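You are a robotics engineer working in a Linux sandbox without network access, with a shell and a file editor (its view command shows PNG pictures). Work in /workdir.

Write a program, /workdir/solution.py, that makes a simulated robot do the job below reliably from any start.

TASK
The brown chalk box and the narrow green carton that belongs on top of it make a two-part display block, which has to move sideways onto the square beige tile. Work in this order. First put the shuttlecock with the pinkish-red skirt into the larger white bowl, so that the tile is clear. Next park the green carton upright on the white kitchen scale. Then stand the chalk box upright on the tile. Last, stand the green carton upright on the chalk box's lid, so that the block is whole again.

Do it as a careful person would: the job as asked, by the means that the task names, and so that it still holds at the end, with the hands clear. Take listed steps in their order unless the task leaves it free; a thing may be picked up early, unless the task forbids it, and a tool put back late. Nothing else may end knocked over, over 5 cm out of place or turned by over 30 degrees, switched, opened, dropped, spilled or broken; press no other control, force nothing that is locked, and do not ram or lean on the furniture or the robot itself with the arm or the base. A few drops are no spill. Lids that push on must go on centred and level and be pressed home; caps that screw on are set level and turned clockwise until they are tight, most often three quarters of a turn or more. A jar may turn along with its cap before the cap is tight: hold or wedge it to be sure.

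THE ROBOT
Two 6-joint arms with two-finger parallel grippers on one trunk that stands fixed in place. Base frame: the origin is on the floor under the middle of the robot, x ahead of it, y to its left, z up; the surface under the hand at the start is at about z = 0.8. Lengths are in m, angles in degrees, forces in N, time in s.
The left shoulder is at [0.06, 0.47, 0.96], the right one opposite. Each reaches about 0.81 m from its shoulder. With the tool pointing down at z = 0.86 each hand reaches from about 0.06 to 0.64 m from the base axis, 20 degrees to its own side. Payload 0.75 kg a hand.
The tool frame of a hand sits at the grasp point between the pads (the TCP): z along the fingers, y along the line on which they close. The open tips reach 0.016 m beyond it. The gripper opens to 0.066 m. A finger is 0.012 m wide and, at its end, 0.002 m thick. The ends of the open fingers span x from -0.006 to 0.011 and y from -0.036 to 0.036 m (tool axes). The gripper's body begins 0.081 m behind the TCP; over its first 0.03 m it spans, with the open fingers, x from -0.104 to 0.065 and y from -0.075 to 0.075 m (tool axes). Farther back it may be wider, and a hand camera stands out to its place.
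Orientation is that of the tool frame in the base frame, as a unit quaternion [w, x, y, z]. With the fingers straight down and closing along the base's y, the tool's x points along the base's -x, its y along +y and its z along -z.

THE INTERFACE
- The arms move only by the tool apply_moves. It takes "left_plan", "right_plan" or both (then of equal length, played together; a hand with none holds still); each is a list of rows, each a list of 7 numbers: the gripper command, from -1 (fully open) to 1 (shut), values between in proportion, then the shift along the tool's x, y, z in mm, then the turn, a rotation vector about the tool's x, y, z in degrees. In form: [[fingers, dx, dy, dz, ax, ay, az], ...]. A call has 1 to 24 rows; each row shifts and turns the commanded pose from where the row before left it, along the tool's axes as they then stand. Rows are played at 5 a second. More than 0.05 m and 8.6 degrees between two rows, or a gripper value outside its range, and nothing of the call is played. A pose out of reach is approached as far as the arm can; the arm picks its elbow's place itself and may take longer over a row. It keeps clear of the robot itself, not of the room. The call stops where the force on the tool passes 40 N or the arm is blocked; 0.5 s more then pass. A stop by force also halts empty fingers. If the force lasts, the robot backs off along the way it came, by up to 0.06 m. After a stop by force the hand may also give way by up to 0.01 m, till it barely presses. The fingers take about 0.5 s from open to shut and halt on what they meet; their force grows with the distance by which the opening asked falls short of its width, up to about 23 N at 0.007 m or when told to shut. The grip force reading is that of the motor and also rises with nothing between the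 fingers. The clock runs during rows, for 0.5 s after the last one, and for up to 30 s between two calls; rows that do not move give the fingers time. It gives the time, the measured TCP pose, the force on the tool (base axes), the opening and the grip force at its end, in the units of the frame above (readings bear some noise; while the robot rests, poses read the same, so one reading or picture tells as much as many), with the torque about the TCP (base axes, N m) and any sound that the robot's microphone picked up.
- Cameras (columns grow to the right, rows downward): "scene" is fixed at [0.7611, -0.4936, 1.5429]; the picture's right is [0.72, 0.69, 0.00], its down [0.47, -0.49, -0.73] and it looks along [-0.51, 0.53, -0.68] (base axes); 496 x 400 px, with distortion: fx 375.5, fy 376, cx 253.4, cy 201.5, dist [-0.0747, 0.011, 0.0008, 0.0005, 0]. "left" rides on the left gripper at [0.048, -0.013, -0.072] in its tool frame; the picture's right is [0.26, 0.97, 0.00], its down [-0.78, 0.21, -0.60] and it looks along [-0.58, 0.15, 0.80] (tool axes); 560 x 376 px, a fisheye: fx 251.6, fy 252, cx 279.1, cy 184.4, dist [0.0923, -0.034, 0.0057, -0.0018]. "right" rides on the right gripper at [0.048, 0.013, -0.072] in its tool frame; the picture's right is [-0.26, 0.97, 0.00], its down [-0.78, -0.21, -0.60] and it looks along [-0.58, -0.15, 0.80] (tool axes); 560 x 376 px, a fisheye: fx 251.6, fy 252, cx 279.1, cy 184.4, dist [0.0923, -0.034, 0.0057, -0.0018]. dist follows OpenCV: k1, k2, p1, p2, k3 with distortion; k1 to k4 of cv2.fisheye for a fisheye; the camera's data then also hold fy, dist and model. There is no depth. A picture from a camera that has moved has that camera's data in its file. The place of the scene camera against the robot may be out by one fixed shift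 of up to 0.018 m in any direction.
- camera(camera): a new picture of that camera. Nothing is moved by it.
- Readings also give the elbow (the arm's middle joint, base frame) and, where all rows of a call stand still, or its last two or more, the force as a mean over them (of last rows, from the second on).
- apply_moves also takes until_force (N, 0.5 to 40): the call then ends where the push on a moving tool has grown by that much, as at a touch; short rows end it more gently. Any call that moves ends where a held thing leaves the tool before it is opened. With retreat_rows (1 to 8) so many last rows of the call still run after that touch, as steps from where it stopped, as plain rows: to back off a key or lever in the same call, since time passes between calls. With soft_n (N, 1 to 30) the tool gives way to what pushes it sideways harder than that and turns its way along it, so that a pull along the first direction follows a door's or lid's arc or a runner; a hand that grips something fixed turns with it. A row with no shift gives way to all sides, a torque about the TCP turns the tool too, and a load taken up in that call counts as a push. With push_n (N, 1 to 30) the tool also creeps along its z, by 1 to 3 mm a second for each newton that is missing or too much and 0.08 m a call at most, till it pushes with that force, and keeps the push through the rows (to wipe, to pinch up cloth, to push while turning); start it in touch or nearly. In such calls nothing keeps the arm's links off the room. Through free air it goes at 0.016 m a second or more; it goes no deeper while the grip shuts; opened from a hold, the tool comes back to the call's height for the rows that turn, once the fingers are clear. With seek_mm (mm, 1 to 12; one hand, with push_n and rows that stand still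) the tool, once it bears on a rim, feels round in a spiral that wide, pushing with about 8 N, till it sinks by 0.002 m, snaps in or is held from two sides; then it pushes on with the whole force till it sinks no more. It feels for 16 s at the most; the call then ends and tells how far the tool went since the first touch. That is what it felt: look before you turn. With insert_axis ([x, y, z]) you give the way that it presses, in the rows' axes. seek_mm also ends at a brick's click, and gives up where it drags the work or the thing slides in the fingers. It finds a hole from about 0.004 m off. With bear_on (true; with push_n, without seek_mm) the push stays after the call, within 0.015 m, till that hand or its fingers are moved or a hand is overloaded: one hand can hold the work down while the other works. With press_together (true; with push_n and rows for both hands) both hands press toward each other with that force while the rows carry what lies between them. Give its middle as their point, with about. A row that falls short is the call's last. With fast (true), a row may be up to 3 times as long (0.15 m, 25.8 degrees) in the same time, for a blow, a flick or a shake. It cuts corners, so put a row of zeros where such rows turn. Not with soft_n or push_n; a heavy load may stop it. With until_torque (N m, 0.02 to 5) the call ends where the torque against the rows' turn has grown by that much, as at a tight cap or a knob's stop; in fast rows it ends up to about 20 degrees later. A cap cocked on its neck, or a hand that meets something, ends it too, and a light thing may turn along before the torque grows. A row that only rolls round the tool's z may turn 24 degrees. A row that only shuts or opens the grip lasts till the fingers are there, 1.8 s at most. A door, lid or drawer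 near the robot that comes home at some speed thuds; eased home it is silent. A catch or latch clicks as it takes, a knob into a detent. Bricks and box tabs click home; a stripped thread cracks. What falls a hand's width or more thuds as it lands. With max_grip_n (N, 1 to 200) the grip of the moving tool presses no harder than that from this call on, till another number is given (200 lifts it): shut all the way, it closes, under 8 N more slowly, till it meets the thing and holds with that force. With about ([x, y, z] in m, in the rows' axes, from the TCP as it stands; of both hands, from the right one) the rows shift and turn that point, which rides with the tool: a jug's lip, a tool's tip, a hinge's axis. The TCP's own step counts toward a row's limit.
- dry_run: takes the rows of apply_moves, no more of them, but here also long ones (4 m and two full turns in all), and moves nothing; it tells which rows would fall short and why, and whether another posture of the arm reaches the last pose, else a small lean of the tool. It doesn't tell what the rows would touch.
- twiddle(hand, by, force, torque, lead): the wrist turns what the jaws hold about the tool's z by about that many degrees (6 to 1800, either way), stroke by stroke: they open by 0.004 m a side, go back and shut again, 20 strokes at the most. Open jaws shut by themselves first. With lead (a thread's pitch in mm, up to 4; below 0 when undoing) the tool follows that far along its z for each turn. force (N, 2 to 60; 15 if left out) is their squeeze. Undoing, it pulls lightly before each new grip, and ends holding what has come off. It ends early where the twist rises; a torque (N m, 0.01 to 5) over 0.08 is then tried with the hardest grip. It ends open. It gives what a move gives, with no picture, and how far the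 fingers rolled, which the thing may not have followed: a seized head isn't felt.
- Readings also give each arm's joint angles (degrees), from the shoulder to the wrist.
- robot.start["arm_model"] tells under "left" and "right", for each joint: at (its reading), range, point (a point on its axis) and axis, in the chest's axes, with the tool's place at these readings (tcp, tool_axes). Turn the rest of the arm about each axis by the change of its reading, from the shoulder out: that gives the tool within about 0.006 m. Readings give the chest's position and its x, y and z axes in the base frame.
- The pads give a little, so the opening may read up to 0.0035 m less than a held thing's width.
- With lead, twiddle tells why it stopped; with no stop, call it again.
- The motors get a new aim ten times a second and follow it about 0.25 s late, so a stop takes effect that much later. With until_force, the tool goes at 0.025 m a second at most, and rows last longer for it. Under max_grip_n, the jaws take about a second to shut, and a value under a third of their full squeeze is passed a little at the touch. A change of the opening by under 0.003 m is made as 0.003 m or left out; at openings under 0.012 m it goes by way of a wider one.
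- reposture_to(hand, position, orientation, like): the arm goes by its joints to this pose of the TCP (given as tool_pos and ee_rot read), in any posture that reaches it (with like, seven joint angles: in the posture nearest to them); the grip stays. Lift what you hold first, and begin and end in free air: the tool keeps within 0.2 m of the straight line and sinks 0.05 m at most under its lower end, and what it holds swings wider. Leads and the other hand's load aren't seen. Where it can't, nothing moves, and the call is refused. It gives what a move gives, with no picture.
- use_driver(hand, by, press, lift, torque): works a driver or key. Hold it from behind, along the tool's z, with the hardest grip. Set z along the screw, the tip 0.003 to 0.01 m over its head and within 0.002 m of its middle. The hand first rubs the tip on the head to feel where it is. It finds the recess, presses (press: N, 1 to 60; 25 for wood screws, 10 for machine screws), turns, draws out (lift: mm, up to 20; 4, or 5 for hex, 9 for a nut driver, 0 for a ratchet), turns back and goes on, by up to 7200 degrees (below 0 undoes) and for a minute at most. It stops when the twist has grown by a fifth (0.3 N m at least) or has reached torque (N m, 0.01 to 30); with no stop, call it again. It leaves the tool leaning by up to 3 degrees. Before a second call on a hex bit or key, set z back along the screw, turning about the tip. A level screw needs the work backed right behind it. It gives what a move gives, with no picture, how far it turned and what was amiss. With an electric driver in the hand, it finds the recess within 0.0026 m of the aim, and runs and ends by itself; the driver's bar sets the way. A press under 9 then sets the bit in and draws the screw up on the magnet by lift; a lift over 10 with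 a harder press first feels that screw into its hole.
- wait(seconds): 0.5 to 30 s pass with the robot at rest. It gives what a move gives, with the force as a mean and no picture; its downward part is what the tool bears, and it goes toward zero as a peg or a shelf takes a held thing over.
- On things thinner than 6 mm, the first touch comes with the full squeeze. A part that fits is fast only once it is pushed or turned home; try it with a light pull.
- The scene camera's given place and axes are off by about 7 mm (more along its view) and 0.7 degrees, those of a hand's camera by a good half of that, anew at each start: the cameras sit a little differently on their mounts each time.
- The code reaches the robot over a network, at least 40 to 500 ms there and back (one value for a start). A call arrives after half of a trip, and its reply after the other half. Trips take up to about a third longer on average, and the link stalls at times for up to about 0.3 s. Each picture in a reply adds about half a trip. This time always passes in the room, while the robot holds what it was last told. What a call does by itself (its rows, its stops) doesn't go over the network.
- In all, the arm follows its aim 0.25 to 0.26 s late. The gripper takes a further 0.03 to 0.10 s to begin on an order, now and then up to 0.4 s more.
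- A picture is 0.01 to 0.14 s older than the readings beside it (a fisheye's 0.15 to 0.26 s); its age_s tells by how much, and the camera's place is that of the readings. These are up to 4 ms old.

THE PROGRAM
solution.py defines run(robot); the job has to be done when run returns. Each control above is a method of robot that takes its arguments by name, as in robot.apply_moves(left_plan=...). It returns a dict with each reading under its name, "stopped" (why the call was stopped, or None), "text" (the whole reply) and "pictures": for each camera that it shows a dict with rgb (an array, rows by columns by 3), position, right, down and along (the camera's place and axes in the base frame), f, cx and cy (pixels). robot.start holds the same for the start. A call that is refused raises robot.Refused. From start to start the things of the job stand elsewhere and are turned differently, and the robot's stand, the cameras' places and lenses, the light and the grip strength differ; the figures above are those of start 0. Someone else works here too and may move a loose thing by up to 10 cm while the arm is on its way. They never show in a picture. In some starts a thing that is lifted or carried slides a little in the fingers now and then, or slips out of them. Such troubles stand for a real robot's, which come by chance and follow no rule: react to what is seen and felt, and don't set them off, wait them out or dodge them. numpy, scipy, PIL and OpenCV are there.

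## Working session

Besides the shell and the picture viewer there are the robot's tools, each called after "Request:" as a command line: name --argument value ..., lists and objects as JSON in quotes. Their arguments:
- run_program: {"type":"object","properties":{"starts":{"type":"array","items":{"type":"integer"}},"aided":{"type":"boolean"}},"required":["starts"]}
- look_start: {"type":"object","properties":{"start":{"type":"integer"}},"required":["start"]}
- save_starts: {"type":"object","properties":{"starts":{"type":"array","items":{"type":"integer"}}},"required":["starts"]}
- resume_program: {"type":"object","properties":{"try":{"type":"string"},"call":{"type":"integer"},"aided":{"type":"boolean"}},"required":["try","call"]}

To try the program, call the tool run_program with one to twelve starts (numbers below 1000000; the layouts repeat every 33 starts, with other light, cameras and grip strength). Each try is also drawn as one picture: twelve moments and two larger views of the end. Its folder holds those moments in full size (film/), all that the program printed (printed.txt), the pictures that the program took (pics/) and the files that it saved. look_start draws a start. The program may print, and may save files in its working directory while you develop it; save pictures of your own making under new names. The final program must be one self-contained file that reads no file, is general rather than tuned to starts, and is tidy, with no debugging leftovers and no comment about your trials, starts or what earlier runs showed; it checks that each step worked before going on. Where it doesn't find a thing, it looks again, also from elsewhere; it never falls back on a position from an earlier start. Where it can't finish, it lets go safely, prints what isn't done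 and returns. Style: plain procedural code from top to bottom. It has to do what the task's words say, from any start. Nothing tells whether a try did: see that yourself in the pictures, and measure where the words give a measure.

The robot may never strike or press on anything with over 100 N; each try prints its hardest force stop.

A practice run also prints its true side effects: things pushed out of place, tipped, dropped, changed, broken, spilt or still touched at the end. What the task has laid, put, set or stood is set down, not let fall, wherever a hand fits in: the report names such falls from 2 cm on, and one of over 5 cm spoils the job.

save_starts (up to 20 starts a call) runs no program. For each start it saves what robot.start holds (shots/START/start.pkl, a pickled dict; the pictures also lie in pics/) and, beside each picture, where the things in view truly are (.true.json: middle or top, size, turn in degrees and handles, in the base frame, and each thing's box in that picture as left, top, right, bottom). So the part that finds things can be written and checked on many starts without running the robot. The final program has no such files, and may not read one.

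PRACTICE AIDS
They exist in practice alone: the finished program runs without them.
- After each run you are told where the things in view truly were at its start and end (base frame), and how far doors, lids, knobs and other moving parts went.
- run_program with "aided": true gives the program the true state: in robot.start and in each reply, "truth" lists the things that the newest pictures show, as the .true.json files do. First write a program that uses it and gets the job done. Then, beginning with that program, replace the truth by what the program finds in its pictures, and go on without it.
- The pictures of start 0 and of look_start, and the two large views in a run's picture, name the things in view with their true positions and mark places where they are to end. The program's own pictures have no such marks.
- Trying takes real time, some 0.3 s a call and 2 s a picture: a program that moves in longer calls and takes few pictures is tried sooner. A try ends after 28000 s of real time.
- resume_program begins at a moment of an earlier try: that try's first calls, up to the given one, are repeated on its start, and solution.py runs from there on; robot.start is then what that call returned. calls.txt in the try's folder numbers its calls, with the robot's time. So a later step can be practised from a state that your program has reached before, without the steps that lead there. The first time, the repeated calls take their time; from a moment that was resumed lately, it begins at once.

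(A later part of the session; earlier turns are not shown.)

View /workdir/v/a.png

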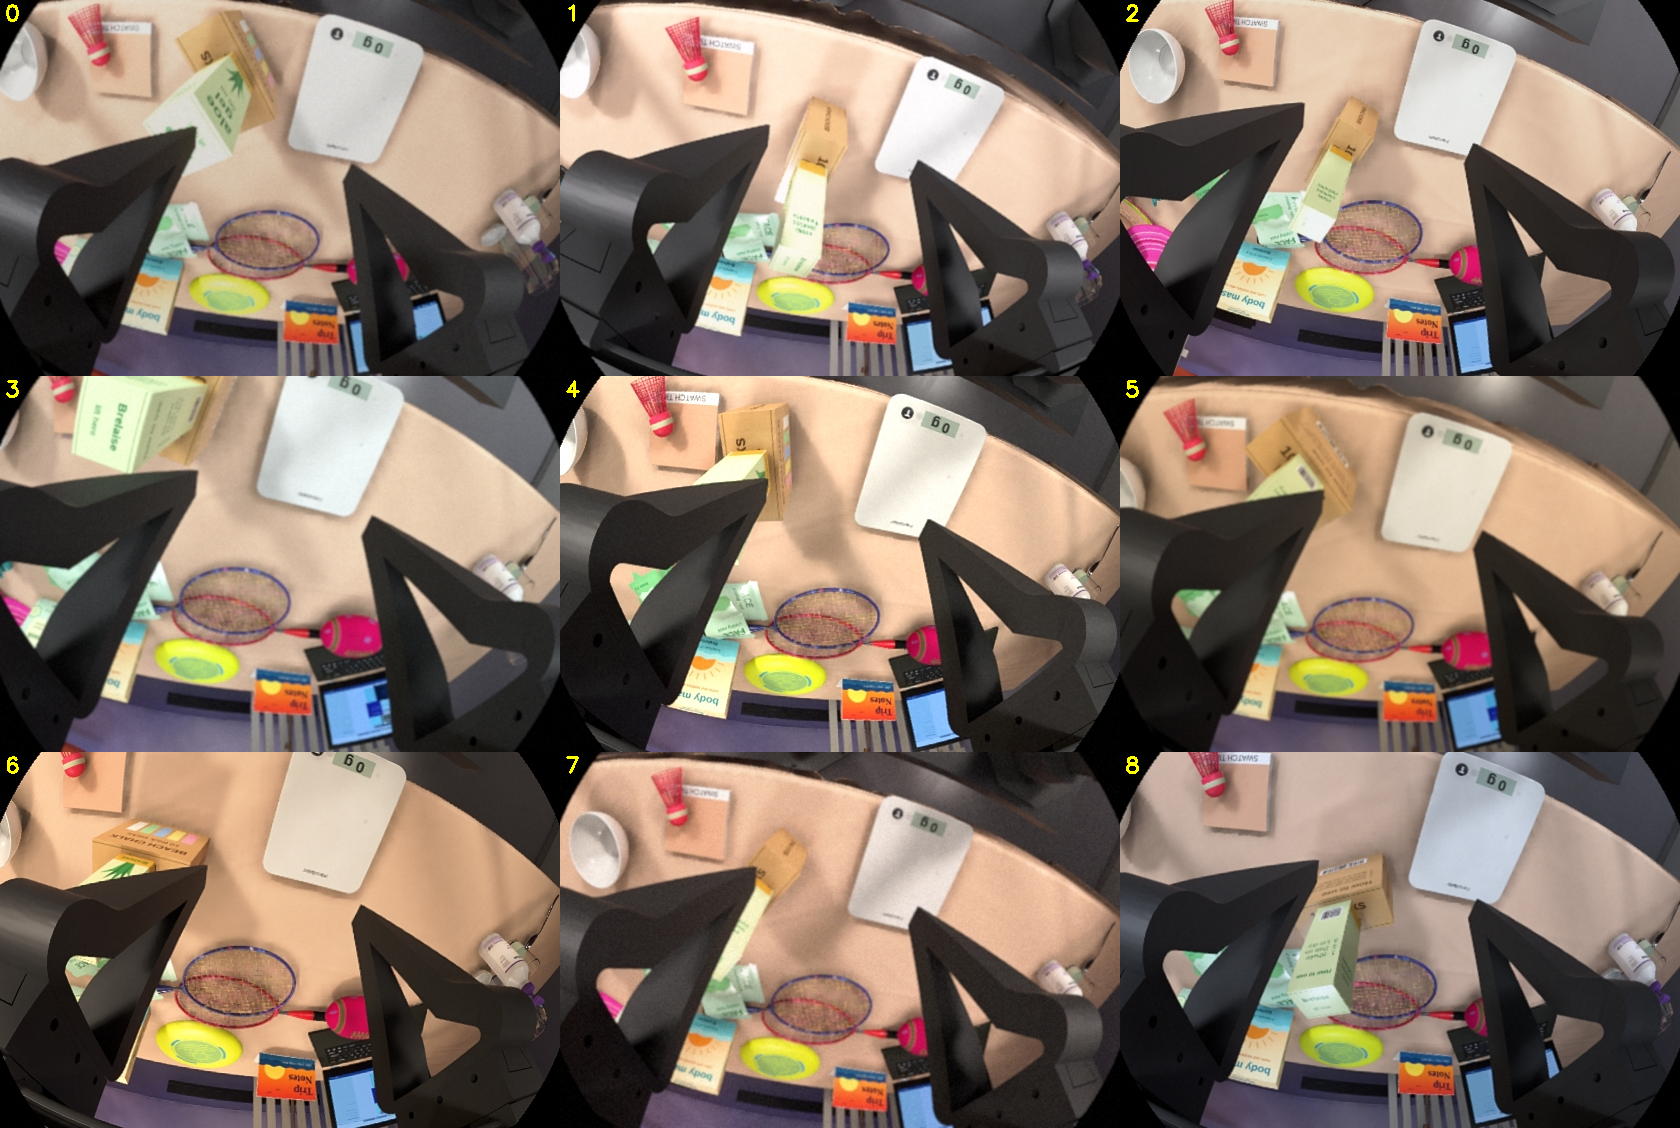

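View /workdir/v/b.png

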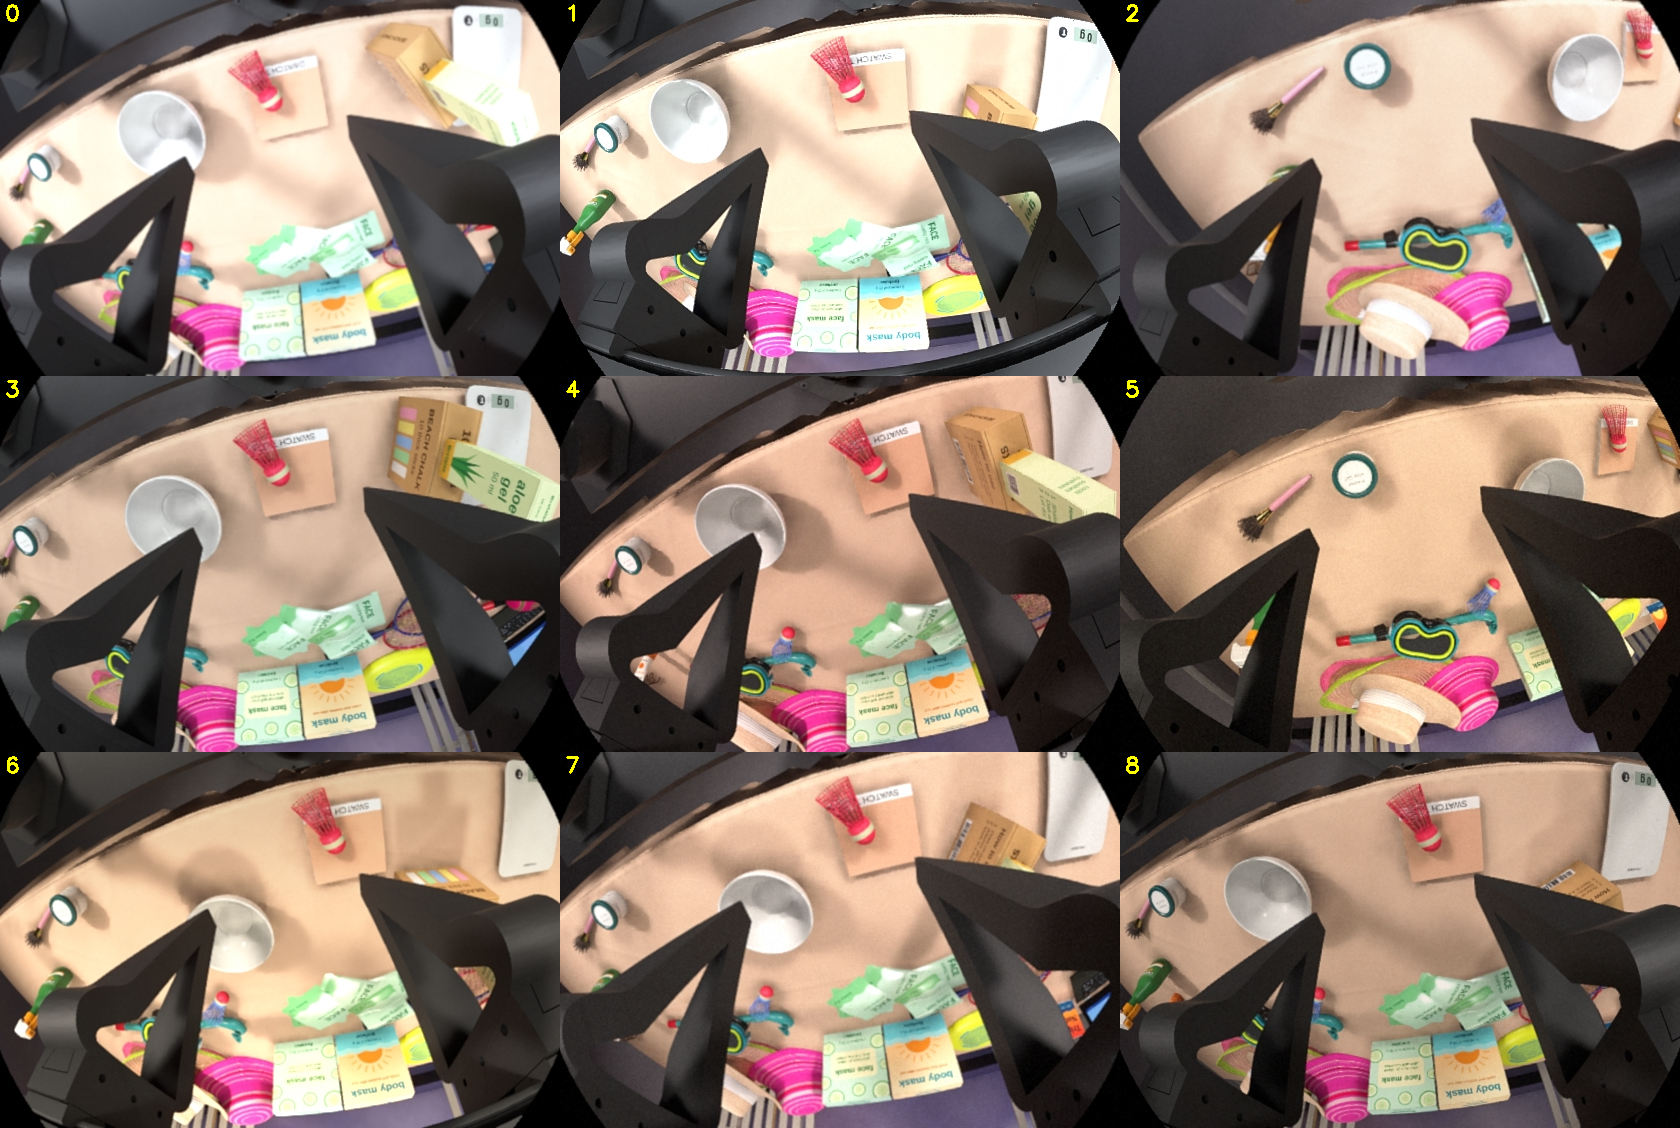

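```bash
cd /workdir; cat > solution.py <<'E'
import numpy as np, time, pickle
from scipy.spatial.transform import Rotation as Rot
def Rof(q): return Rot.from_quat([q[1],q[2],q[3],q[0]]).as_matrix()
def show(tag,r,h='left'):
    print(tag,'t',r['t'],r[h+'_tool_pos'],np.round(Rot.from_matrix(Rof(r[h+'_ee_rot'])@np.diag([-1,1,-1])).as_rotvec(degrees=True),2),'F',r[h+'_wrist_force'],'gap',r[h+'_finger_gap'],r['stopped'],list(r.get('pictures',{})),'wall %.1f'%(time.time()-T0))
def run(robot):
    global T0
    T0=time.time()
    print([a for a in dir(robot) if not a.startswith('_')])
    show('start',robot.start)
    r=robot.apply_moves(left_plan=[[-1,0,0,0,0,0,0]]); show('null',r); print(r['text']); print(r.keys())
    r=robot.apply_moves(left_plan=[[-1,0,0,0,0,0,0]]); show('null',r)
    r=robot.apply_moves(left_plan=[[-1,0,0,-25,0,0,0]]*2); show('up50',r)
    r=robot.wait(seconds=0.5); show('wait',r); print(r['text'])
    r=robot.apply_moves(left_plan=[[-1,0,0,0,0,0,0]]); show('null',r)
    r=robot.apply_moves(left_plan=[[-1,0,25,0,0,0,0]]*4); show('y+100',r)
    r=robot.camera(camera='left'); print(r['text'],r.keys())
    for i in range(4):
        r=robot.apply_moves(left_plan=[[-1,0,-1.5,0,0,0,0]]); show('y-1.5',r)
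    for i in range(4):
        r=robot.apply_moves(left_plan=[[-1,0,0,2,0,0,0]]); show('down2',r)
    r=robot.dry_run(left_plan=[[-1,-400,0,0,0,0,0]]); print(r)
    r=robot.apply_moves(left_plan=[[-1,0,0,10,0,0,0]]*10,until_force=3); show('down100 uf3',r); print(r['text'])
    r=robot.reposture_to(hand='left',position=[0.3,0.3,1.15],orientation=[0,0,1,0]); show('repost',r); print(r['text'])
    r=robot.reposture_to(hand='left',position=[0.3,0.305,1.15],orientation=[0,0,1,0]); show('repost',r)
E
```

```text
(no output)
```

Request:
run_program --starts '[0]' --aided true

```text
start 0: the program ran to its end; ended at 17 s after 19 calls; force stops 0; side effects: none; picture: runs/002_start0/film.png
truly, at the start (base frame, m): pink shuttlecock middle [0.311, -0.112, 0.831], turned -84.0 degrees; mixing bowl middle [0.335, -0.283, 0.834], turned 71.0 degrees; gel carton middle [0.33, 0.121, 0.986], turned -145.0 degrees; kitchen scale pan top [0.368, 0.3, 0.818], turned -90.0 degrees; chalk box middle [0.33, 0.121, 0.858], turned -145.0 degrees; swatch tile middle [0.35, -0.08, 0.806], turned -90.0 degrees; chalk box lid middle [0.33, 0.121, 0.918], turned to -0.0 degrees (shut 0.0, open 170.0); gel carton lid middle [0.33, 0.121, 1.055], turned to -0.0 degrees (shut 0.0, open 170.0); kitchen scale tare button middle [0.264, 0.245, 0.819], slid to -0.0 (shut 0.0, open 0.002); kitchen scale middle [0.35, 0.3, 0.809], turned -90.0 degrees
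truly, at the end (base frame, m): pink shuttlecock middle [0.311, -0.112, 0.831], turned -84.0 degrees; mixing bowl middle [0.335, -0.283, 0.834], turned 71.0 degrees; gel carton middle [0.33, 0.121, 0.986], turned -145.0 degrees; kitchen scale pan top [0.368, 0.3, 0.818], turned -90.0 degrees; chalk box middle [0.33, 0.121, 0.858], turned -145.0 degrees; swatch tile middle [0.35, -0.08, 0.806], turned -90.0 degrees; chalk box lid middle [0.33, 0.121, 0.918], turned to -0.0 degrees (shut 0.0, open 170.0); gel carton lid middle [0.33, 0.121, 1.055], turned to -0.0 degrees (shut 0.0, open 170.0); kitchen scale tare button middle [0.264, 0.245, 0.819], slid to -0.0 (shut 0.0, open 0.002); kitchen scale middle [0.35, 0.3, 0.809], turned -90.0 degrees
truly, parts that move: chalk box lid turns from 0 (shut) to 170 (open) degrees: -0 at the start, -0 to -0 on the way, -0 at the end; gel carton lid turns from 0 (shut) to 170 (open) degrees: -0 at the start, -0 to -0 on the way, -0 at the end; kitchen scale tare button slides from 0 (shut) to 2 (open) mm: -0 at the start, -0 to -0 on the way, -0 at the end
, 'now': -0.0, 'shut_open': [0.0, 170.0]}, {'name': 'kitchen scale tare button', 'centre': [0.264, 0.245, 0.819], 'handles': [[0.264, 0.245, 0.821]], 'moves': 'slides', 'axis': [0.0, 0.0, -1.0], 'now': -0.0, 'shut_open': [0.0, 0.002]}, {'name': 'kitchen scale', 'centre': [0.35, 0.3, 0.809], 'size': [0.17, 0.22, 0.018], 'yaw': -90.0, 'tilt': 0, 'foot_top_z': [0.8, 0.818]}], 'pictures': {}}
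down100 uf3 t 15.0 [0.3085, 0.2707, 1.1495] [0.92 0.92 0.  ] F [-7.4, 5.3, -10.5] gap 0.066 stopped in row 2 (left hand): the force on the tool changed by as much as was asked; the commanded pose now lies on the row's line, as far along as the tool got [] wall 37.7
t: 15.0
left_tool_pos: [0.3085, 0.2707, 1.1495]
left_ee_rot: [-0.008, 0.0, 1.0, 0.008]
left_wrist_force: [-7.4, 5.3, -10.5]
left_torque: [-0.14, -0.38, 0.03]
left_finger_gap: 0.066
left_grasp_force: 0.1
left_joint angles: [38.8, -4.6, 0.0, 78.0, -0.1, 107.9, 38.7]
left_elbow: [0.0879, 0.448, 1.2639]
right_tool_pos: [0.2767, -0.0879, 1.137]
right_ee_rot: [-0.004, 0.0, 1.0, -0.005]
right_wrist_force: [-0.4, -0.5, 0.3]
right_torque: [0.01, -0.04, -0.03]
right_finger_gap: 0.066
right_grasp_force: 0.0
right_joint angles: [60.4, 21.8, 0.0, 44.5, 0.2, 114.4, 60.4]
right_elbow: [0.142, -0.325, 1.216]
left joints allow a turn about the tool's z of: [210.0, -130.0]
chest position: [0.0001, 0.0001, 0.9601]
chest axes: [[1.0, 0.0, 0.0], [0.0, 1.0, 0.0], [0.0, 0.0, 1.0]]
stopped in row 2 (left hand): the force on the tool changed by as much as was asked; the commanded pose now lies on the row's line, as far along as the tool got
repost t 16.0 [0.3038, 0.2963, 1.1421] [1.26 1.72 0.11] F [11.0, -8.5, 10.8] gap 0.066 None [] wall 40.1
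t: 16.0
left_tool_pos: [0.3038, 0.2963, 1.1421]
left_ee_rot: [-0.015, -0.001, 1.0, 0.011]
left_wrist_force: [11.0, -8.5, 10.8]
left_torque: [0.24, 0.34, 0.06]
left_finger_gap: 0.066
left_grasp_force: 0.0
left_joint angles: [35.5, -8.1, 0.0, 83.4, 0.0, 106.9, 35.5]
left_elbow: [0.074, 0.46, 1.2649]
right_tool_pos: [0.2767, -0.0879, 1.137]
right_ee_rot: [-0.004, 0.0, 1.0, -0.005]
right_wrist_force: [0.2, -0.3, 0.3]
right_torque: [-0.02, -0.11, -0.01]
right_finger_gap: 0.066
right_grasp_force: 0.0
right_joint angles: [60.4, 21.8, 0.0, 44.5, 0.2, 114.4, 60.4]
right_elbow: [0.142, -0.325, 1.216]
chest position: [0.0001, 0.0001, 0.9601]
chest axes: [[1.0, 0.0, 0.0], [0.0, 1.0, 0.0], [0.0, 0.0, 1.0]]
repost t 16.9 [0.304, 0.3015, 1.1424] [1.26 1.6  0.  ] F [12.0, -8.5, 10.2] gap 0.066 None [] wall 41.6
```

```bash
cd /workdir; ls runs/002_start0 runs/002_start0/*/; cut -c1-420 runs/002_start0/printed.txt | grep -v "^right\|^chest"; cat runs/002_start0/calls.txt | cut -c1-200
```

```text
runs/002_start0:
calls.txt
film
film.png
pics
printed.txt
solution.py

runs/002_start0/film/:
00_0s.png
01_0s.png
02_6s.png
03_6s.png
04_6s.png
05_12s.png
06_12s.png
07_17s.png
08_17s.png
09_17s.png
10_17s.png
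11_17s.png

runs/002_start0/pics/:
000_left.json
000_left.png
000_right.json
000_right.png
000_scene.json
000_scene.png
008_left.json
008_left.png
['Refused', 'start']
start t 0.0 [0.307, 0.1774, 1.1164] [0.34 0.23 0.  ] F [0.1, -0.2, 0.1] gap 0.066 None ['scene', 'right', 'left'] wall 0.0
null t 0.8 [0.307, 0.1774, 1.1165] [0.34 0.23 0.  ] F [-3.4, 4.7, -4.4] gap 0.066 None [] wall 1.8
t: 0.8
left_tool_pos: [0.307, 0.1774, 1.1165]
left_ee_rot: [-0.002, 0.0, 1.0, 0.003]
left_wrist_force: [-3.4, 4.7, -4.4]
left_mean force: [-3.07, 3.73, -4.05]
left_torque: [-0.25, -0.16, -0.02]
left_finger_gap: 0.066
left_grasp_force: 0.0
left_joint angles: [49.9, 6.2, 0.0, 71.4, -0.1, 102.9, 49.9]
left_elbow: [0.119, 0.3999, 1.252]
left joints allow a turn about the tool's z of: [220.0, -120.0]
dict_keys(['stopped', 'text', 't', 'left_tool_pos', 'left_ee_rot', 'left_wrist_force', 'left_mean force', 'left_torque', 'left_finger_gap', 'left_grasp_force', 'left_joint angles', 'left_elbow', 'right_tool_pos', 'right_ee_rot', 'right_wrist_force', 'right_mean force', 'right_torque', 'right_finger_gap', 'right_grasp_force', 'right_joint angles', 'right_elbow', "left joints allow a turn about the tool's z of", 'chest
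null t 1.7 [0.307, 0.1774, 1.1165] [0.34 0.23 0.  ] F [-3.0, 4.5, -5.4] gap 0.066 None [] wall 3.5
up50 t 2.7 [0.3058, 0.1798, 1.1689] [ 0.11 -0.11  0.  ] F [-11.7, 12.0, -14.0] gap 0.066 None [] wall 6.0
wait t 3.9 [0.3064, 0.179, 1.1699] [0.23 0.   0.  ] F [-11.1, 13.6, -15.4] gap 0.066 None [] wall 8.0
t: 3.9
left_tool_pos: [0.3064, 0.179, 1.1699]
left_ee_rot: [0.0, 0.0, 1.0, 0.002]
left_wrist_force: [-11.1, 13.6, -15.4]
left_mean force: [-11.73, 12.82, -15.21]
left_torque: [-0.35, -0.18, 0.02]
left_finger_gap: 0.066
left_grasp_force: 0.1
left_joint angles: [49.8, 9.5, 0.0, 56.2, -0.1, 114.5, 49.7]
left_elbow: [0.13, 0.387, 1.2459]
null t 4.8 [0.3064, 0.179, 1.17] [0.23 0.   0.  ] F [-11.1, 12.7, -13.7] gap 0.066 None [] wall 9.7
y+100 t 6.2 [0.3083, 0.275, 1.1636] [0.92 0.92 0.  ] F [10.2, -8.0, 12.1] gap 0.066 None [] wall 14.3
taken dict_keys(['stopped', 'text', 'taken', 'truth', 'pictures'])
y-1.5 t 7.4 [0.3085, 0.2757, 1.1632] [0.92 1.03 0.11] F [5.3, -4.2, 3.0] gap 0.066 None [] wall 20.4
y-1.5 t 8.3 [0.3075, 0.2744, 1.1632] [0.92 0.92 0.  ] F [5.1, -3.1, 3.3] gap 0.066 None [] wall 22.3
y-1.5 t 9.2 [0.3067, 0.2732, 1.1633] [0.92 0.92 0.  ] F [1.2, 1.1, -4.2] gap 0.066 None [] wall 24.2
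y-1.5 t 10.0 [0.3065, 0.2728, 1.1637] [0.8  0.92 0.  ] F [-3.6, 3.5, -8.5] gap 0.066 None [] wall 26.1
down2 t 10.9 [0.3068, 0.2724, 1.1638] [0.69 0.69 0.  ] F [3.3, -1.2, 1.0] gap 0.066 None [] wall 27.8
down2 t 11.8 [0.3076, 0.2715, 1.1638] [0.34 0.34 0.  ] F [7.3, -5.8, 9.4] gap 0.066 None [] wall 29.7
down2 t 12.7 [0.308, 0.2712, 1.1612] [0.46 0.46 0.  ] F [8.3, -6.6, 10.8] gap 0.066 None [] wall 32.4
down2 t 13.5 [0.3084, 0.2709, 1.1583] [0.57 0.57 0.  ] F [8.8, -6.8, 9.6] gap 0.066 None [] wall 34.3
{'stopped': None, 'text': 'left hand would fall short: row 1 (row 1: joint 5 at its end (1 is at the shoulder); short by 0.24 m and 0.0 degrees; no clear posture reaches the last pose from here)', 'left hand would fall short': 'row 1 (row 1: joint 5 at its end (1 is at the shoulder); short by 0.24 m and 0.0 degrees; no clear posture reaches the last pose from here)', 'truth': [{'name': 'pink shuttlecock', 'centre': [
down100 uf3 t 15.0 [0.3085, 0.2707, 1.1495] [0.92 0.92 0.  ] F [-7.4, 5.3, -10.5] gap 0.066 stopped in row 2 (left hand): the force on the tool changed by as much as was asked; the commanded pose now lies on the row's line, as far along as the tool got [] wall 37.7
t: 15.0
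left_tool_pos: [0.3085, 0.2707, 1.1495]
left_ee_rot: [-0.008, 0.0, 1.0, 0.008]
left_wrist_force: [-7.4, 5.3, -10.5]
left_torque: [-0.14, -0.38, 0.03]
left_finger_gap: 0.066
left_grasp_force: 0.1
left_joint angles: [38.8, -4.6, 0.0, 78.0, -0.1, 107.9, 38.7]
left_elbow: [0.0879, 0.448, 1.2639]
left joints allow a turn about the tool's z of: [210.0, -130.0]
stopped in row 2 (left hand): the force on the tool changed by as much as was asked; the commanded pose now lies on the row's line, as far along as the tool got
repost t 16.0 [0.3038, 0.2963, 1.1421] [1.26 1.72 0.11] F [11.0, -8.5, 10.8] gap 0.066 None [] wall 40.1
t: 16.0
left_tool_pos: [0.3038, 0.2963, 1.1421]
left_ee_rot: [-0.015, -0.001, 1.0, 0.011]
left_wrist_force: [11.0, -8.5, 10.8]
left_torque: [0.24, 0.34, 0.06]
left_finger_gap: 0.066
left_grasp_force: 0.0
left_joint angles: [35.5, -8.1, 0.0, 83.4, 0.0, 106.9, 35.5]
left_elbow: [0.074, 0.46, 1.2649]
repost t 16.9 [0.304, 0.3015, 1.1424] [1.26 1.6  0.  ] F [12.0, -8.5, 10.2] gap 0.066 None [] wall 41.6
1 0.8 s apply_moves
2 1.7 s apply_moves
3 2.7 s apply_moves
4 3.9 s wait
5 4.8 s apply_moves
6 6.2 s apply_moves
7 6.4 s camera
8 7.4 s apply_moves
9 8.3 s apply_moves
10 9.2 s apply_moves
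11 10.0 s apply_moves
12 10.9 s apply_moves
13 11.8 s apply_moves
14 12.7 s apply_moves
15 13.5 s apply_moves
16 13.7 s dry_run
17 15.0 s apply_moves
18 16.0 s reposture_to
19 16.9 s reposture_to
```

View /workdir/runs/002_start0/film.png

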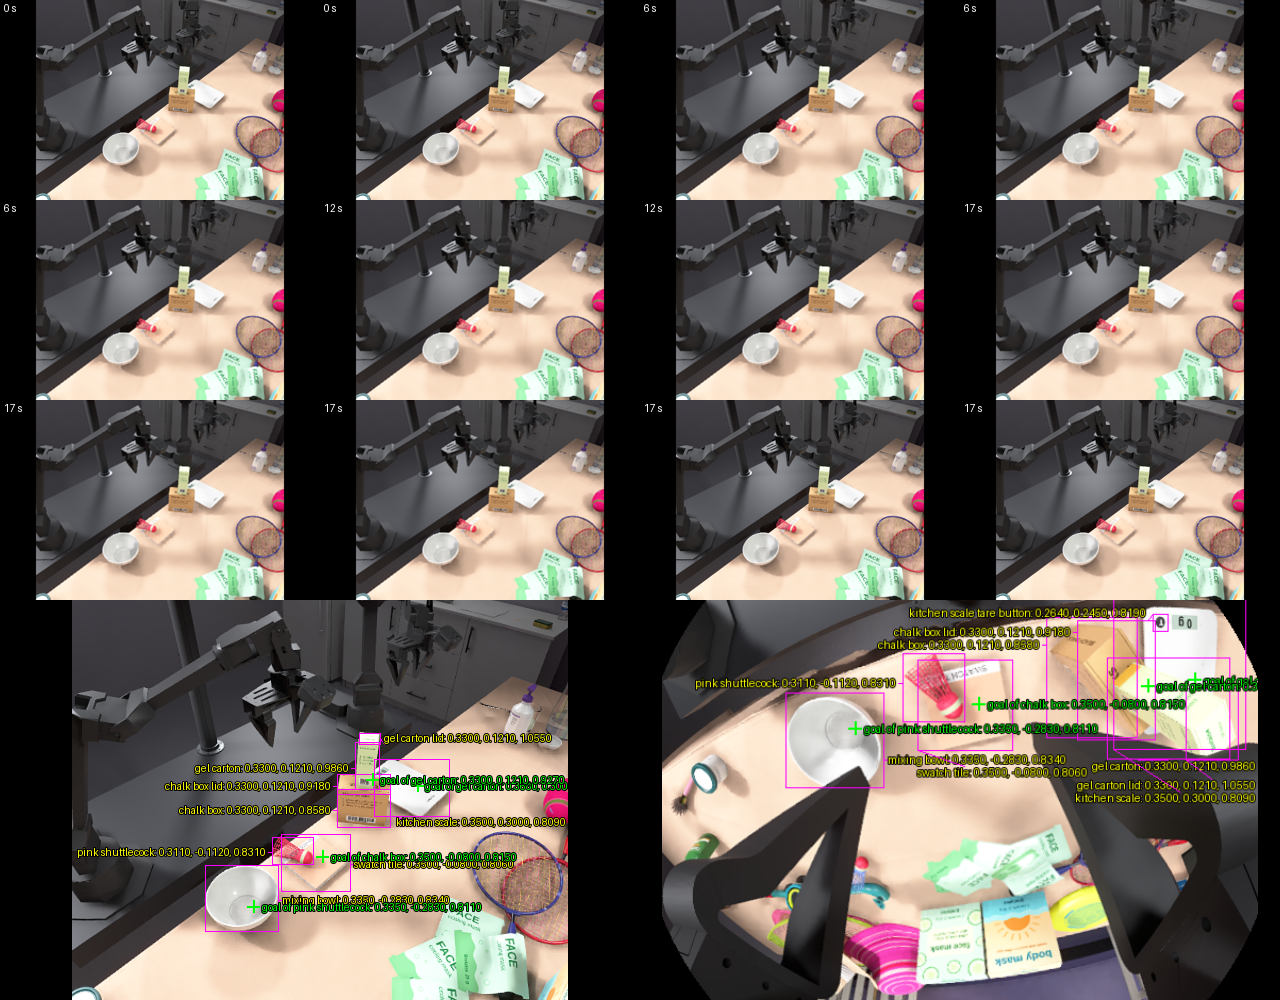

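```bash
cd /workdir; cat shots/0/pics/000_left.true.json | python3 -c "
import json,sys
for t in json.load(sys.stdin)['things']: print(t['name'],t.get('box'))"; cat > geo.py <<'E'
import numpy as np, cv2, json, pickle
from scipy.spatial.transform import Rotation as Rot
def Rof(q): return Rot.from_quat([q[1],q[2],q[3],q[0]]).as_matrix()
def camR(p):
    R=np.array([p['right'],p['down'],p['along']],float).T
    u,s,vt=np.linalg.svd(R); return u@vt
def proj_c(p,X):
    x,y,z=X[...,0],X[...,1],X[...,2]; k=p['dist']
    if p['model']=='fisheye':
        r=np.hypot(x,y)+1e-12; th=np.arctan2(r,z); t2=th*th
        s=th*(1+t2*(k[0]+t2*(k[1]+t2*(k[2]+t2*k[3]))))/r
        a,b=x*s,y*s
    else:
        a,b=x/z,y/z; r2=a*a+b*b; s=1+r2*(k[0]+r2*(k[1]+r2*k[4]))
        a,b=a*s+2*k[2]*a*b+k[3]*(r2+2*a*a), b*s+k[2]*(r2+2*b*b)+2*k[3]*a*b
    return np.stack([p['f']*a+p['cx'],p['fy']*b+p['cy']],-1)
def proj(p,X,R=None,t=None):
    R=camR(p) if R is None else R; t=np.array(p['position']) if t is None else t
    return proj_c(p,(np.asarray(X)-t)@R)
def corners(c,size,yaw):
    s=np.array([[i,j,k] for i in(-1,1) for j in(-1,1) for k in(-1,1)])*np.array(size)/2
    return s@Rot.from_euler('z',yaw,degrees=True).as_matrix().T+c
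E
cat > e1.py <<'E'
from geo import *
from scipy.optimize import least_squares
np.set_printoptions(precision=1,suppress=True,linewidth=200)
for cam in ('left','right','scene'):
  for s in range(20):
    d=pickle.load(open(f'shots/{s}/start.pkl','rb')); p=d['pictures'][cam]
    T=[t for t in json.load(open(f'shots/{s}/pics/000_{cam}.true.json'))['things'] if t['name'] in('chalk box','gel carton','swatch tile','kitchen scale') and 'box' in t]
    H,W=p['rgb'].shape[:2]
    piv=np.array(d[cam+'_tool_pos']) if cam!='scene' else p['position']
    def res(x):
        dR=Rot.from_rotvec(x[:3],degrees=True).as_matrix()
        R=dR@camR(p); t=piv+dR@(p['position']-piv)+x[3:]/1000
        out=[]
        for o in T:
            uv=proj(p,corners(o['centre'],o['size'],o['yaw']),R,t)
            b=np.r_[uv.min(0),uv.max(0)]
            for i in range(4):
                if 1<o['box'][i]<(W,H)[i%2]-2: out.append(b[i]-o['box'][i])
        return np.r_[out,x[3:]/30,x[:3]/20]
    r=least_squares(res,np.zeros(6),loss='soft_l1')
    print(cam,s,r.x,'n',len(r.fun)-6,'rms %.1f'%np.sqrt(np.mean(r.fun[:-6]**2)),'rms0 %.1f'%np.sqrt(np.mean(res(np.zeros(6))[:-6]**2)))
E
python3 e1.py
```

```text
pink shuttlecock [52, -5, 125, 78]
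mixing bowl [-21, -16, 72, 115]
gel carton [142, 51, 254, 155]
kitchen scale pan None
chalk box [218, 9, 278, 115]
swatch tile [70, 4, 167, 108]
chalk box lid [166, 9, 278, 136]
gel carton lid [140, 91, 235, 178]
kitchen scale tare button [330, 27, 345, 41]
kitchen scale [287, 13, 434, 165]
left 0 [-4.4 -3.  -1.2 -8.9  9.9 15.9] n 16 rms 13.7 rms0 16.6
left 1 [ -0.6 -12.4   1.3 -54.9 -12.1   0.5] n 16 rms 6.0 rms0 13.5
left 2 [ -10.4  -39.2   -8.1 -207.1  103.1 -127.4] n 15 rms 11.5 rms0 18.3
left 3 [  6.2  -0.8  -1.6  25.9 -18.9 -31.3] n 12 rms 17.5 rms0 20.5
left 4 [  4.5  -0.7  -0.9  12.1 -12.7   9.9] n 15 rms 8.2 rms0 13.9
left 5 [  5.5   9.9  -0.2  66.  -12.2  48.1] n 16 rms 11.8 rms0 26.8
left 6 [ 11.7   4.6   5.8  24.2 -65.2   5.8] n 14 rms 13.8 rms0 15.8
left 7 [  4.5   1.6   1.3  -7.  -34.4  18.3] n 16 rms 19.6 rms0 21.6
left 8 [ -1.6  -7.1  -2.  -31.1  19.    4.9] n 14 rms 11.1 rms0 13.4
left 9 [ 1.8  1.2  4.5  9.4 -1.8 -5.1] n 16 rms 7.4 rms0 11.5
left 10 [  5.7  -6.7  -0.7 -24.4 -11.8   0.4] n 15 rms 11.4 rms0 18.4
left 11 [ -0.8  -4.7   2.4 -12.2 -14.9  -0.4] n 16 rms 6.1 rms0 10.1
left 12 [  1.4 -12.5   0.8 -10.1 -23.4 -11.5] n 16 rms 7.3 rms0 26.1
left 13 [ 0.9  8.1 -1.8 41.3  7.5 15.5] n 16 rms 11.0 rms0 15.2
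left 14 [  2.4   3.2   2.6  19.6 -27.8  16.6] n 15 rms 10.2 rms0 16.2
left 15 [ -4.1  -7.7  -1.7 -65.6  15.   27.9] n 16 rms 15.8 rms0 20.4
left 16 [-0.7  0.8 -2.  25.5 -2.5 -5.5] n 13 rms 8.5 rms0 14.0
left 17 [-2.   2.1  0.4 18.2  7.9 -6.3] n 13 rms 5.9 rms0 9.5
left 18 [-2.7  4.3 -0.4 28.1 20.2 25. ] n 13 rms 17.2 rms0 20.5
left 19 [  -6.5  -45.7   -8.7 -230.    89.8  -88.4] n 15 rms 17.3 rms0 26.5
right 0 [-6.3  5.9 -0.2 31.1 58.2  6.6] n 15 rms 11.8 rms0 16.5
right 1 [  7.3 -10.9   7.8 -36.9 -64.5 -25.1] n 14 rms 23.4 rms0 27.4
right 2 [  10.7   -2.2   -7.1  -50.5   96.2 -157.6] n 5 rms 0.2 rms0 15.0
right 3 [  3.5  -1.1   1.1 -10.6   6.8   7.1] n 14 rms 11.3 rms0 18.9
right 4 [  7.    3.   -5.6   2.7 -36.8   4.9] n 13 rms 6.1 rms0 17.5
right 5 [  8.7  -2.2  10.8  96.1  16.5 -35.4] n 9 rms 23.7 rms0 29.4
right 6 [  6.   -4.1   0.7 -24.9 -34.9 -24. ] n 14 rms 25.5 rms0 26.6
right 7 [  8.7  13.6  -4.7  80.1 -57.1  60.5] n 14 rms 19.5 rms0 41.4
right 8 [ 14.5  16.3   3.2  92.4 -75.3  -7.5] n 10 rms 13.1 rms0 20.6
right 9 [-4.3 13.7 -4.1 55.7 34.6 20.2] n 15 rms 7.1 rms0 13.8
right 10 [ 15.2  20.8   1.4 125.6 -87.1 -20. ] n 14 rms 22.8 rms0 32.6
right 11 [  7.3 -16.1   3.2 -35.4 -36.5 -64.9] n 14 rms 28.5 rms0 32.5
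right 12 [  5.7  -9.4   7.6 -39.2 -43.7 -35.3] n 10 rms 13.6 rms0 18.9
right 13 [  3.8  17.    2.6  99.5 -22.1  20.6] n 14 rms 17.7 rms0 26.0
right 14 [ 4.4  1.7  3.4 -0.8  0.9  0.6] n 2 rms 0.0 rms0 19.0
right 15 [-4.5 19.  -7.1 73.3 55.6 71.3] n 15 rms 13.7 rms0 30.4
right 16 [ -1.8  -1.4  -9.7 -58.5  10.8  22.9] n 13 rms 7.5 rms0 13.8
right 17 [  4.9   5.8   3.9  45.3 -14.6  -6.2] n 13 rms 10.3 rms0 18.2
right 18 [  26.     0.2    9.1   39.9  -98.6 -104.2] n 13 rms 6.1 rms0 17.6
right 19 [  15.9   -1.2   -4.7  -11.8 -104.4    7.6] n 14 rms 14.1 rms0 26.8
scene 0 [-0.7 -1.1  0.   5.9  5.2 42.4] n 16 rms 5.4 rms0 6.7
scene 1 [-0.  -0.2 -0.7 -4.9 26.5 40.9] n 16 rms 4.5 rms0 8.4
scene 2 [ -0.3  -1.3  -1.   11.3 -21.6  24.7] n 16 rms 1.4 rms0 7.6
scene 3 [-2.   0.7  0.6 10.9 20.1 49. ] n 16 rms 3.4 rms0 5.2
scene 4 [ -0.5  -0.   -0.1   4.1 -25.4 -17.8] n 16 rms 1.5 rms0 10.2
scene 5 [ -0.4  -0.7  -0.    7.7 -23.3  26.6] n 16 rms 5.5 rms0 6.8
scene 6 [  0.9  -0.    1.2 -22.9 -32.1  11.9] n 16 rms 7.1 rms0 6.8
scene 7 [ -1.1  -0.   -1.2 -17.8   7.6  67.6] n 16 rms 3.4 rms0 5.0
scene 8 [  0.9  -0.4  -0.5  -0.9 -17.6  -2.9] n 16 rms 3.2 rms0 3.9
scene 9 [-0.8 -0.9 -1.   7.9 -5.3 22.8] n 16 rms 3.1 rms0 3.6
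scene 10 [ -0.6  -1.6  -0.9 -13.   -3.3  14.3] n 16 rms 2.3 rms0 5.0
scene 11 [ -0.1  -0.6   0.2 -18.9  25.3  21.7] n 16 rms 3.1 rms0 4.6
scene 12 [  0.3   0.3  -0.7   3.6 -20.6   4.9] n 16 rms 2.1 rms0 2.8
scene 13 [  0.1  -0.9  -1.3  -8.2 -15.3  -1.4] n 16 rms 1.9 rms0 5.0
scene 14 [ -0.4   0.3   0.4  14.8 -16.2  22.7] n 16 rms 3.0 rms0 4.6
scene 15 [  0.6  -1.   -0.7 -58.  -29.9   6.9] n 16 rms 5.4 rms0 6.8
scene 16 [ -0.7  -0.3   0.2  11.4 -29.5  33.6] n 16 rms 2.8 rms0 3.6
scene 17 [-0.8 -0.8  0.5  2.9 -1.3 26. ] n 16 rms 3.0 rms0 3.3
scene 18 [  0.2  -0.8   0.6  10.7 -24.    7.6] n 16 rms 2.1 rms0 5.6
scene 19 [  0.1   0.    0.6   1.4 -13.7  18.9] n 16 rms 4.1 rms0 7.5
```

```bash
cd /workdir; cat >> geo.py <<'E'
EDG=[(i,j) for i in range(8) for j in range(i+1,8) if bin(i^j).count('1')==1]
def draw_box(im,p,c,size,yaw,col,R=None,t=None,k=1):
    C=corners(c,size,yaw)
    for i,j in EDG:
        uv=proj(p,C[i]+np.linspace(0,1,12)[:,None]*(C[j]-C[i]),R,t)
        cv2.polylines(im,[np.int32(((uv+0.5)*k-0.5)*16)],False,col,1,cv2.LINE_AA,4)
def load_start(s):
    d=pickle.load(open(f'/workdir/shots/{s}/start.pkl','rb')); T={}
    for c in ('scene','left','right'):
        for t in json.load(open(f'/workdir/shots/{s}/pics/000_{c}.true.json'))['things']: T.setdefault(t['name'],t)
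    return d,T
def tile(ims,n):
    ims=list(ims)
    while len(ims)%n: ims.append(ims[0]*0)
    return np.vstack([np.hstack(ims[i:i+n]) for i in range(0,len(ims),n)])
E
cat > e2.py <<'E'
from geo import *
ims=[]
for s,cam in [(0,'left'),(1,'left'),(2,'left'),(7,'left'),(3,'right'),(4,'right')]:
    d,T=load_start(s); p=d['pictures'][cam]
    im=cv2.resize(p['rgb'][:260,:,::-1],None,fx=1.6,fy=1.6,interpolation=cv2.INTER_CUBIC)
    for n in('chalk box','gel carton','swatch tile','kitchen scale'):
        o=T[n]; draw_box(im,p,o['centre'],o['size'],o['yaw'],(255,0,0),k=1.6)
    R=Rof(d[cam+'_ee_rot']); 
    for y in(-.033,.033):
      for x in (-.006,.006):
        uv=proj(p,d[cam+'_tool_pos']+R@[x,y,.016]); cv2.circle(im,tuple(np.int32(uv*1.6)),2,(0,255,255),-1)
    ims.append(im)
cv2.imwrite('v/a.png',tile(ims,2))
E
python3 e2.py
```

```text
(no output)
```

View /workdir/v/a.png

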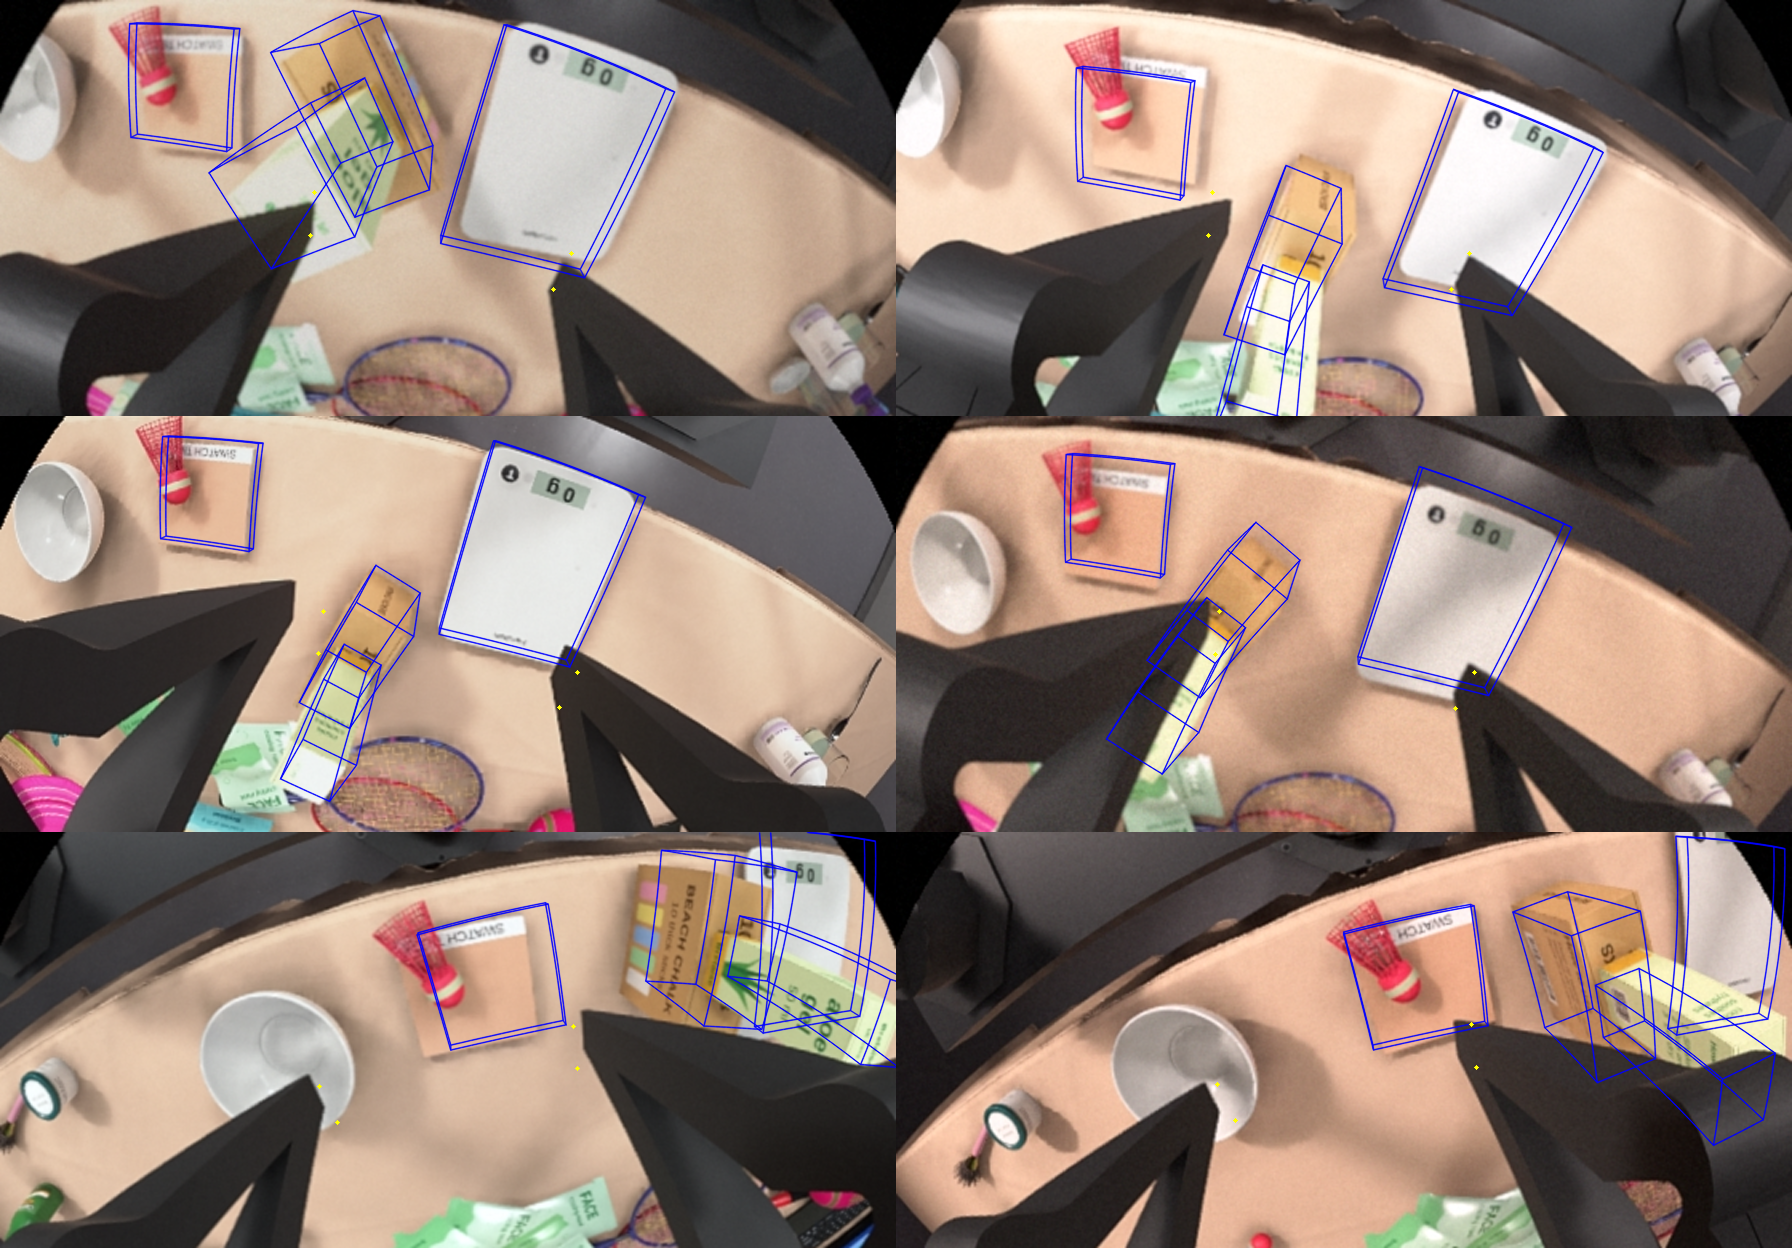

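```bash
cd /workdir; cat > e3.py <<'E'
from geo import *
ims=[]
for cam in('left','right'):
    M=[]
    for s in range(20):
        d,T=load_start(s); g=d['pictures'][cam]['rgb'].max(2); M.append(g<85)
    m=np.mean(M,0); np.save(f'v/fmask_{cam}.npy',m)
    ims.append(cv2.cvtColor(cv2.resize(np.uint8(m*255),None,fx=1.6,fy=1.6),cv2.COLOR_GRAY2BGR))
for s,cam in((1,'left'),(1,'right')):
    d,T=load_start(s); im=d['pictures'][cam]['rgb'][...,::-1]
    ims.append(cv2.resize(np.uint8(255*(im/255.)**0.5),None,fx=1.6,fy=1.6,interpolation=cv2.INTER_CUBIC))
cv2.imwrite('v/a.png',tile(ims,2))
for s in range(0,20,3):
    d,T=load_start(s)
    for cam in('left','right'):
        p=d['pictures'][cam]; R=Rof(d[cam+'_ee_rot'])
        print(s,cam,np.round((p['position']-d[cam+'_tool_pos'])@R,4),np.round(R.T@camR(p),3).T.tolist(),p['f'],p['fy'],p['cx'],p['cy'],p['dist'])
E
python3 e3.py
```

```text
0 left [ 0.048  -0.0121 -0.0721] [[0.257, 0.966, -0.003], [-0.775, 0.204, -0.598], [-0.577, 0.156, 0.802]] 251.6 252.0 279.1 184.4 [ 0.0923 -0.034   0.0057 -0.0018]
0 right [ 0.049   0.0126 -0.0731] [[-0.255, 0.967, -0.002], [-0.775, -0.206, -0.597], [-0.578, -0.151, 0.802]] 251.6 252.0 279.1 184.4 [ 0.0923 -0.034   0.0057 -0.0018]
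3 left [ 0.0481 -0.012  -0.0723] [[0.257, 0.966, -0.001], [-0.775, 0.206, -0.598], [-0.578, 0.154, 0.802]] 251.6 252.0 279.1 184.4 [ 0.0923 -0.034   0.0057 -0.0018]
3 right [ 0.0488  0.0129 -0.0729] [[-0.257, 0.966, -0.0], [-0.775, -0.206, -0.598], [-0.578, -0.154, 0.801]] 251.6 252.0 279.1 184.4 [ 0.0923 -0.034   0.0057 -0.0018]
6 left [ 0.0472 -0.013  -0.0722] [[0.256, 0.967, -0.003], [-0.776, 0.204, -0.597], [-0.577, 0.155, 0.802]] 251.6 252.0 279.1 184.4 [ 0.0923 -0.034   0.0057 -0.0018]
6 right [ 0.0489  0.013  -0.073 ] [[-0.256, 0.967, -0.002], [-0.775, -0.206, -0.598], [-0.578, -0.152, 0.802]] 251.6 252.0 279.1 184.4 [ 0.0923 -0.034   0.0057 -0.0018]
9 left [ 0.0476 -0.0126 -0.0724] [[0.257, 0.966, -0.002], [-0.775, 0.205, -0.598], [-0.578, 0.156, 0.801]] 251.6 252.0 279.1 184.4 [ 0.0923 -0.034   0.0057 -0.0018]
9 right [ 0.0491  0.0127 -0.0731] [[-0.256, 0.967, -0.002], [-0.775, -0.206, -0.598], [-0.578, -0.151, 0.802]] 251.6 252.0 279.1 184.4 [ 0.0923 -0.034   0.0057 -0.0018]
12 left [ 0.0489 -0.0137 -0.0723] [[0.259, 0.966, -0.001], [-0.774, 0.207, -0.598], [-0.578, 0.156, 0.801]] 251.6 252.0 279.1 184.4 [ 0.0923 -0.034   0.0057 -0.0018]
12 right [ 0.0479  0.013  -0.073 ] [[-0.254, 0.967, -0.0], [-0.777, -0.204, -0.596], [-0.576, -0.151, 0.803]] 251.6 252.0 279.1 184.4 [ 0.0923 -0.034   0.0057 -0.0018]
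15 left [ 0.0472 -0.0124 -0.0717] [[0.259, 0.966, -0.0], [-0.775, 0.207, -0.597], [-0.577, 0.155, 0.802]] 251.6 252.0 279.1 184.4 [ 0.0923 -0.034   0.0057 -0.0018]
15 right [ 0.0492  0.0129 -0.0729] [[-0.253, 0.967, 0.002], [-0.776, -0.202, -0.598], [-0.578, -0.153, 0.802]] 251.6 252.0 279.1 184.4 [ 0.0923 -0.034   0.0057 -0.0018]
18 left [ 0.0493 -0.0131 -0.0724] [[0.256, 0.967, 0.001], [-0.775, 0.206, -0.598], [-0.578, 0.152, 0.802]] 251.6 252.0 279.1 184.4 [ 0.0923 -0.034   0.0057 -0.0018]
18 right [ 0.0477  0.0124 -0.0731] [[-0.255, 0.967, 0.001], [-0.775, -0.204, -0.598], [-0.578, -0.153, 0.802]] 251.6 252.0 279.1 184.4 [ 0.0923 -0.034   0.0057 -0.0018]
```

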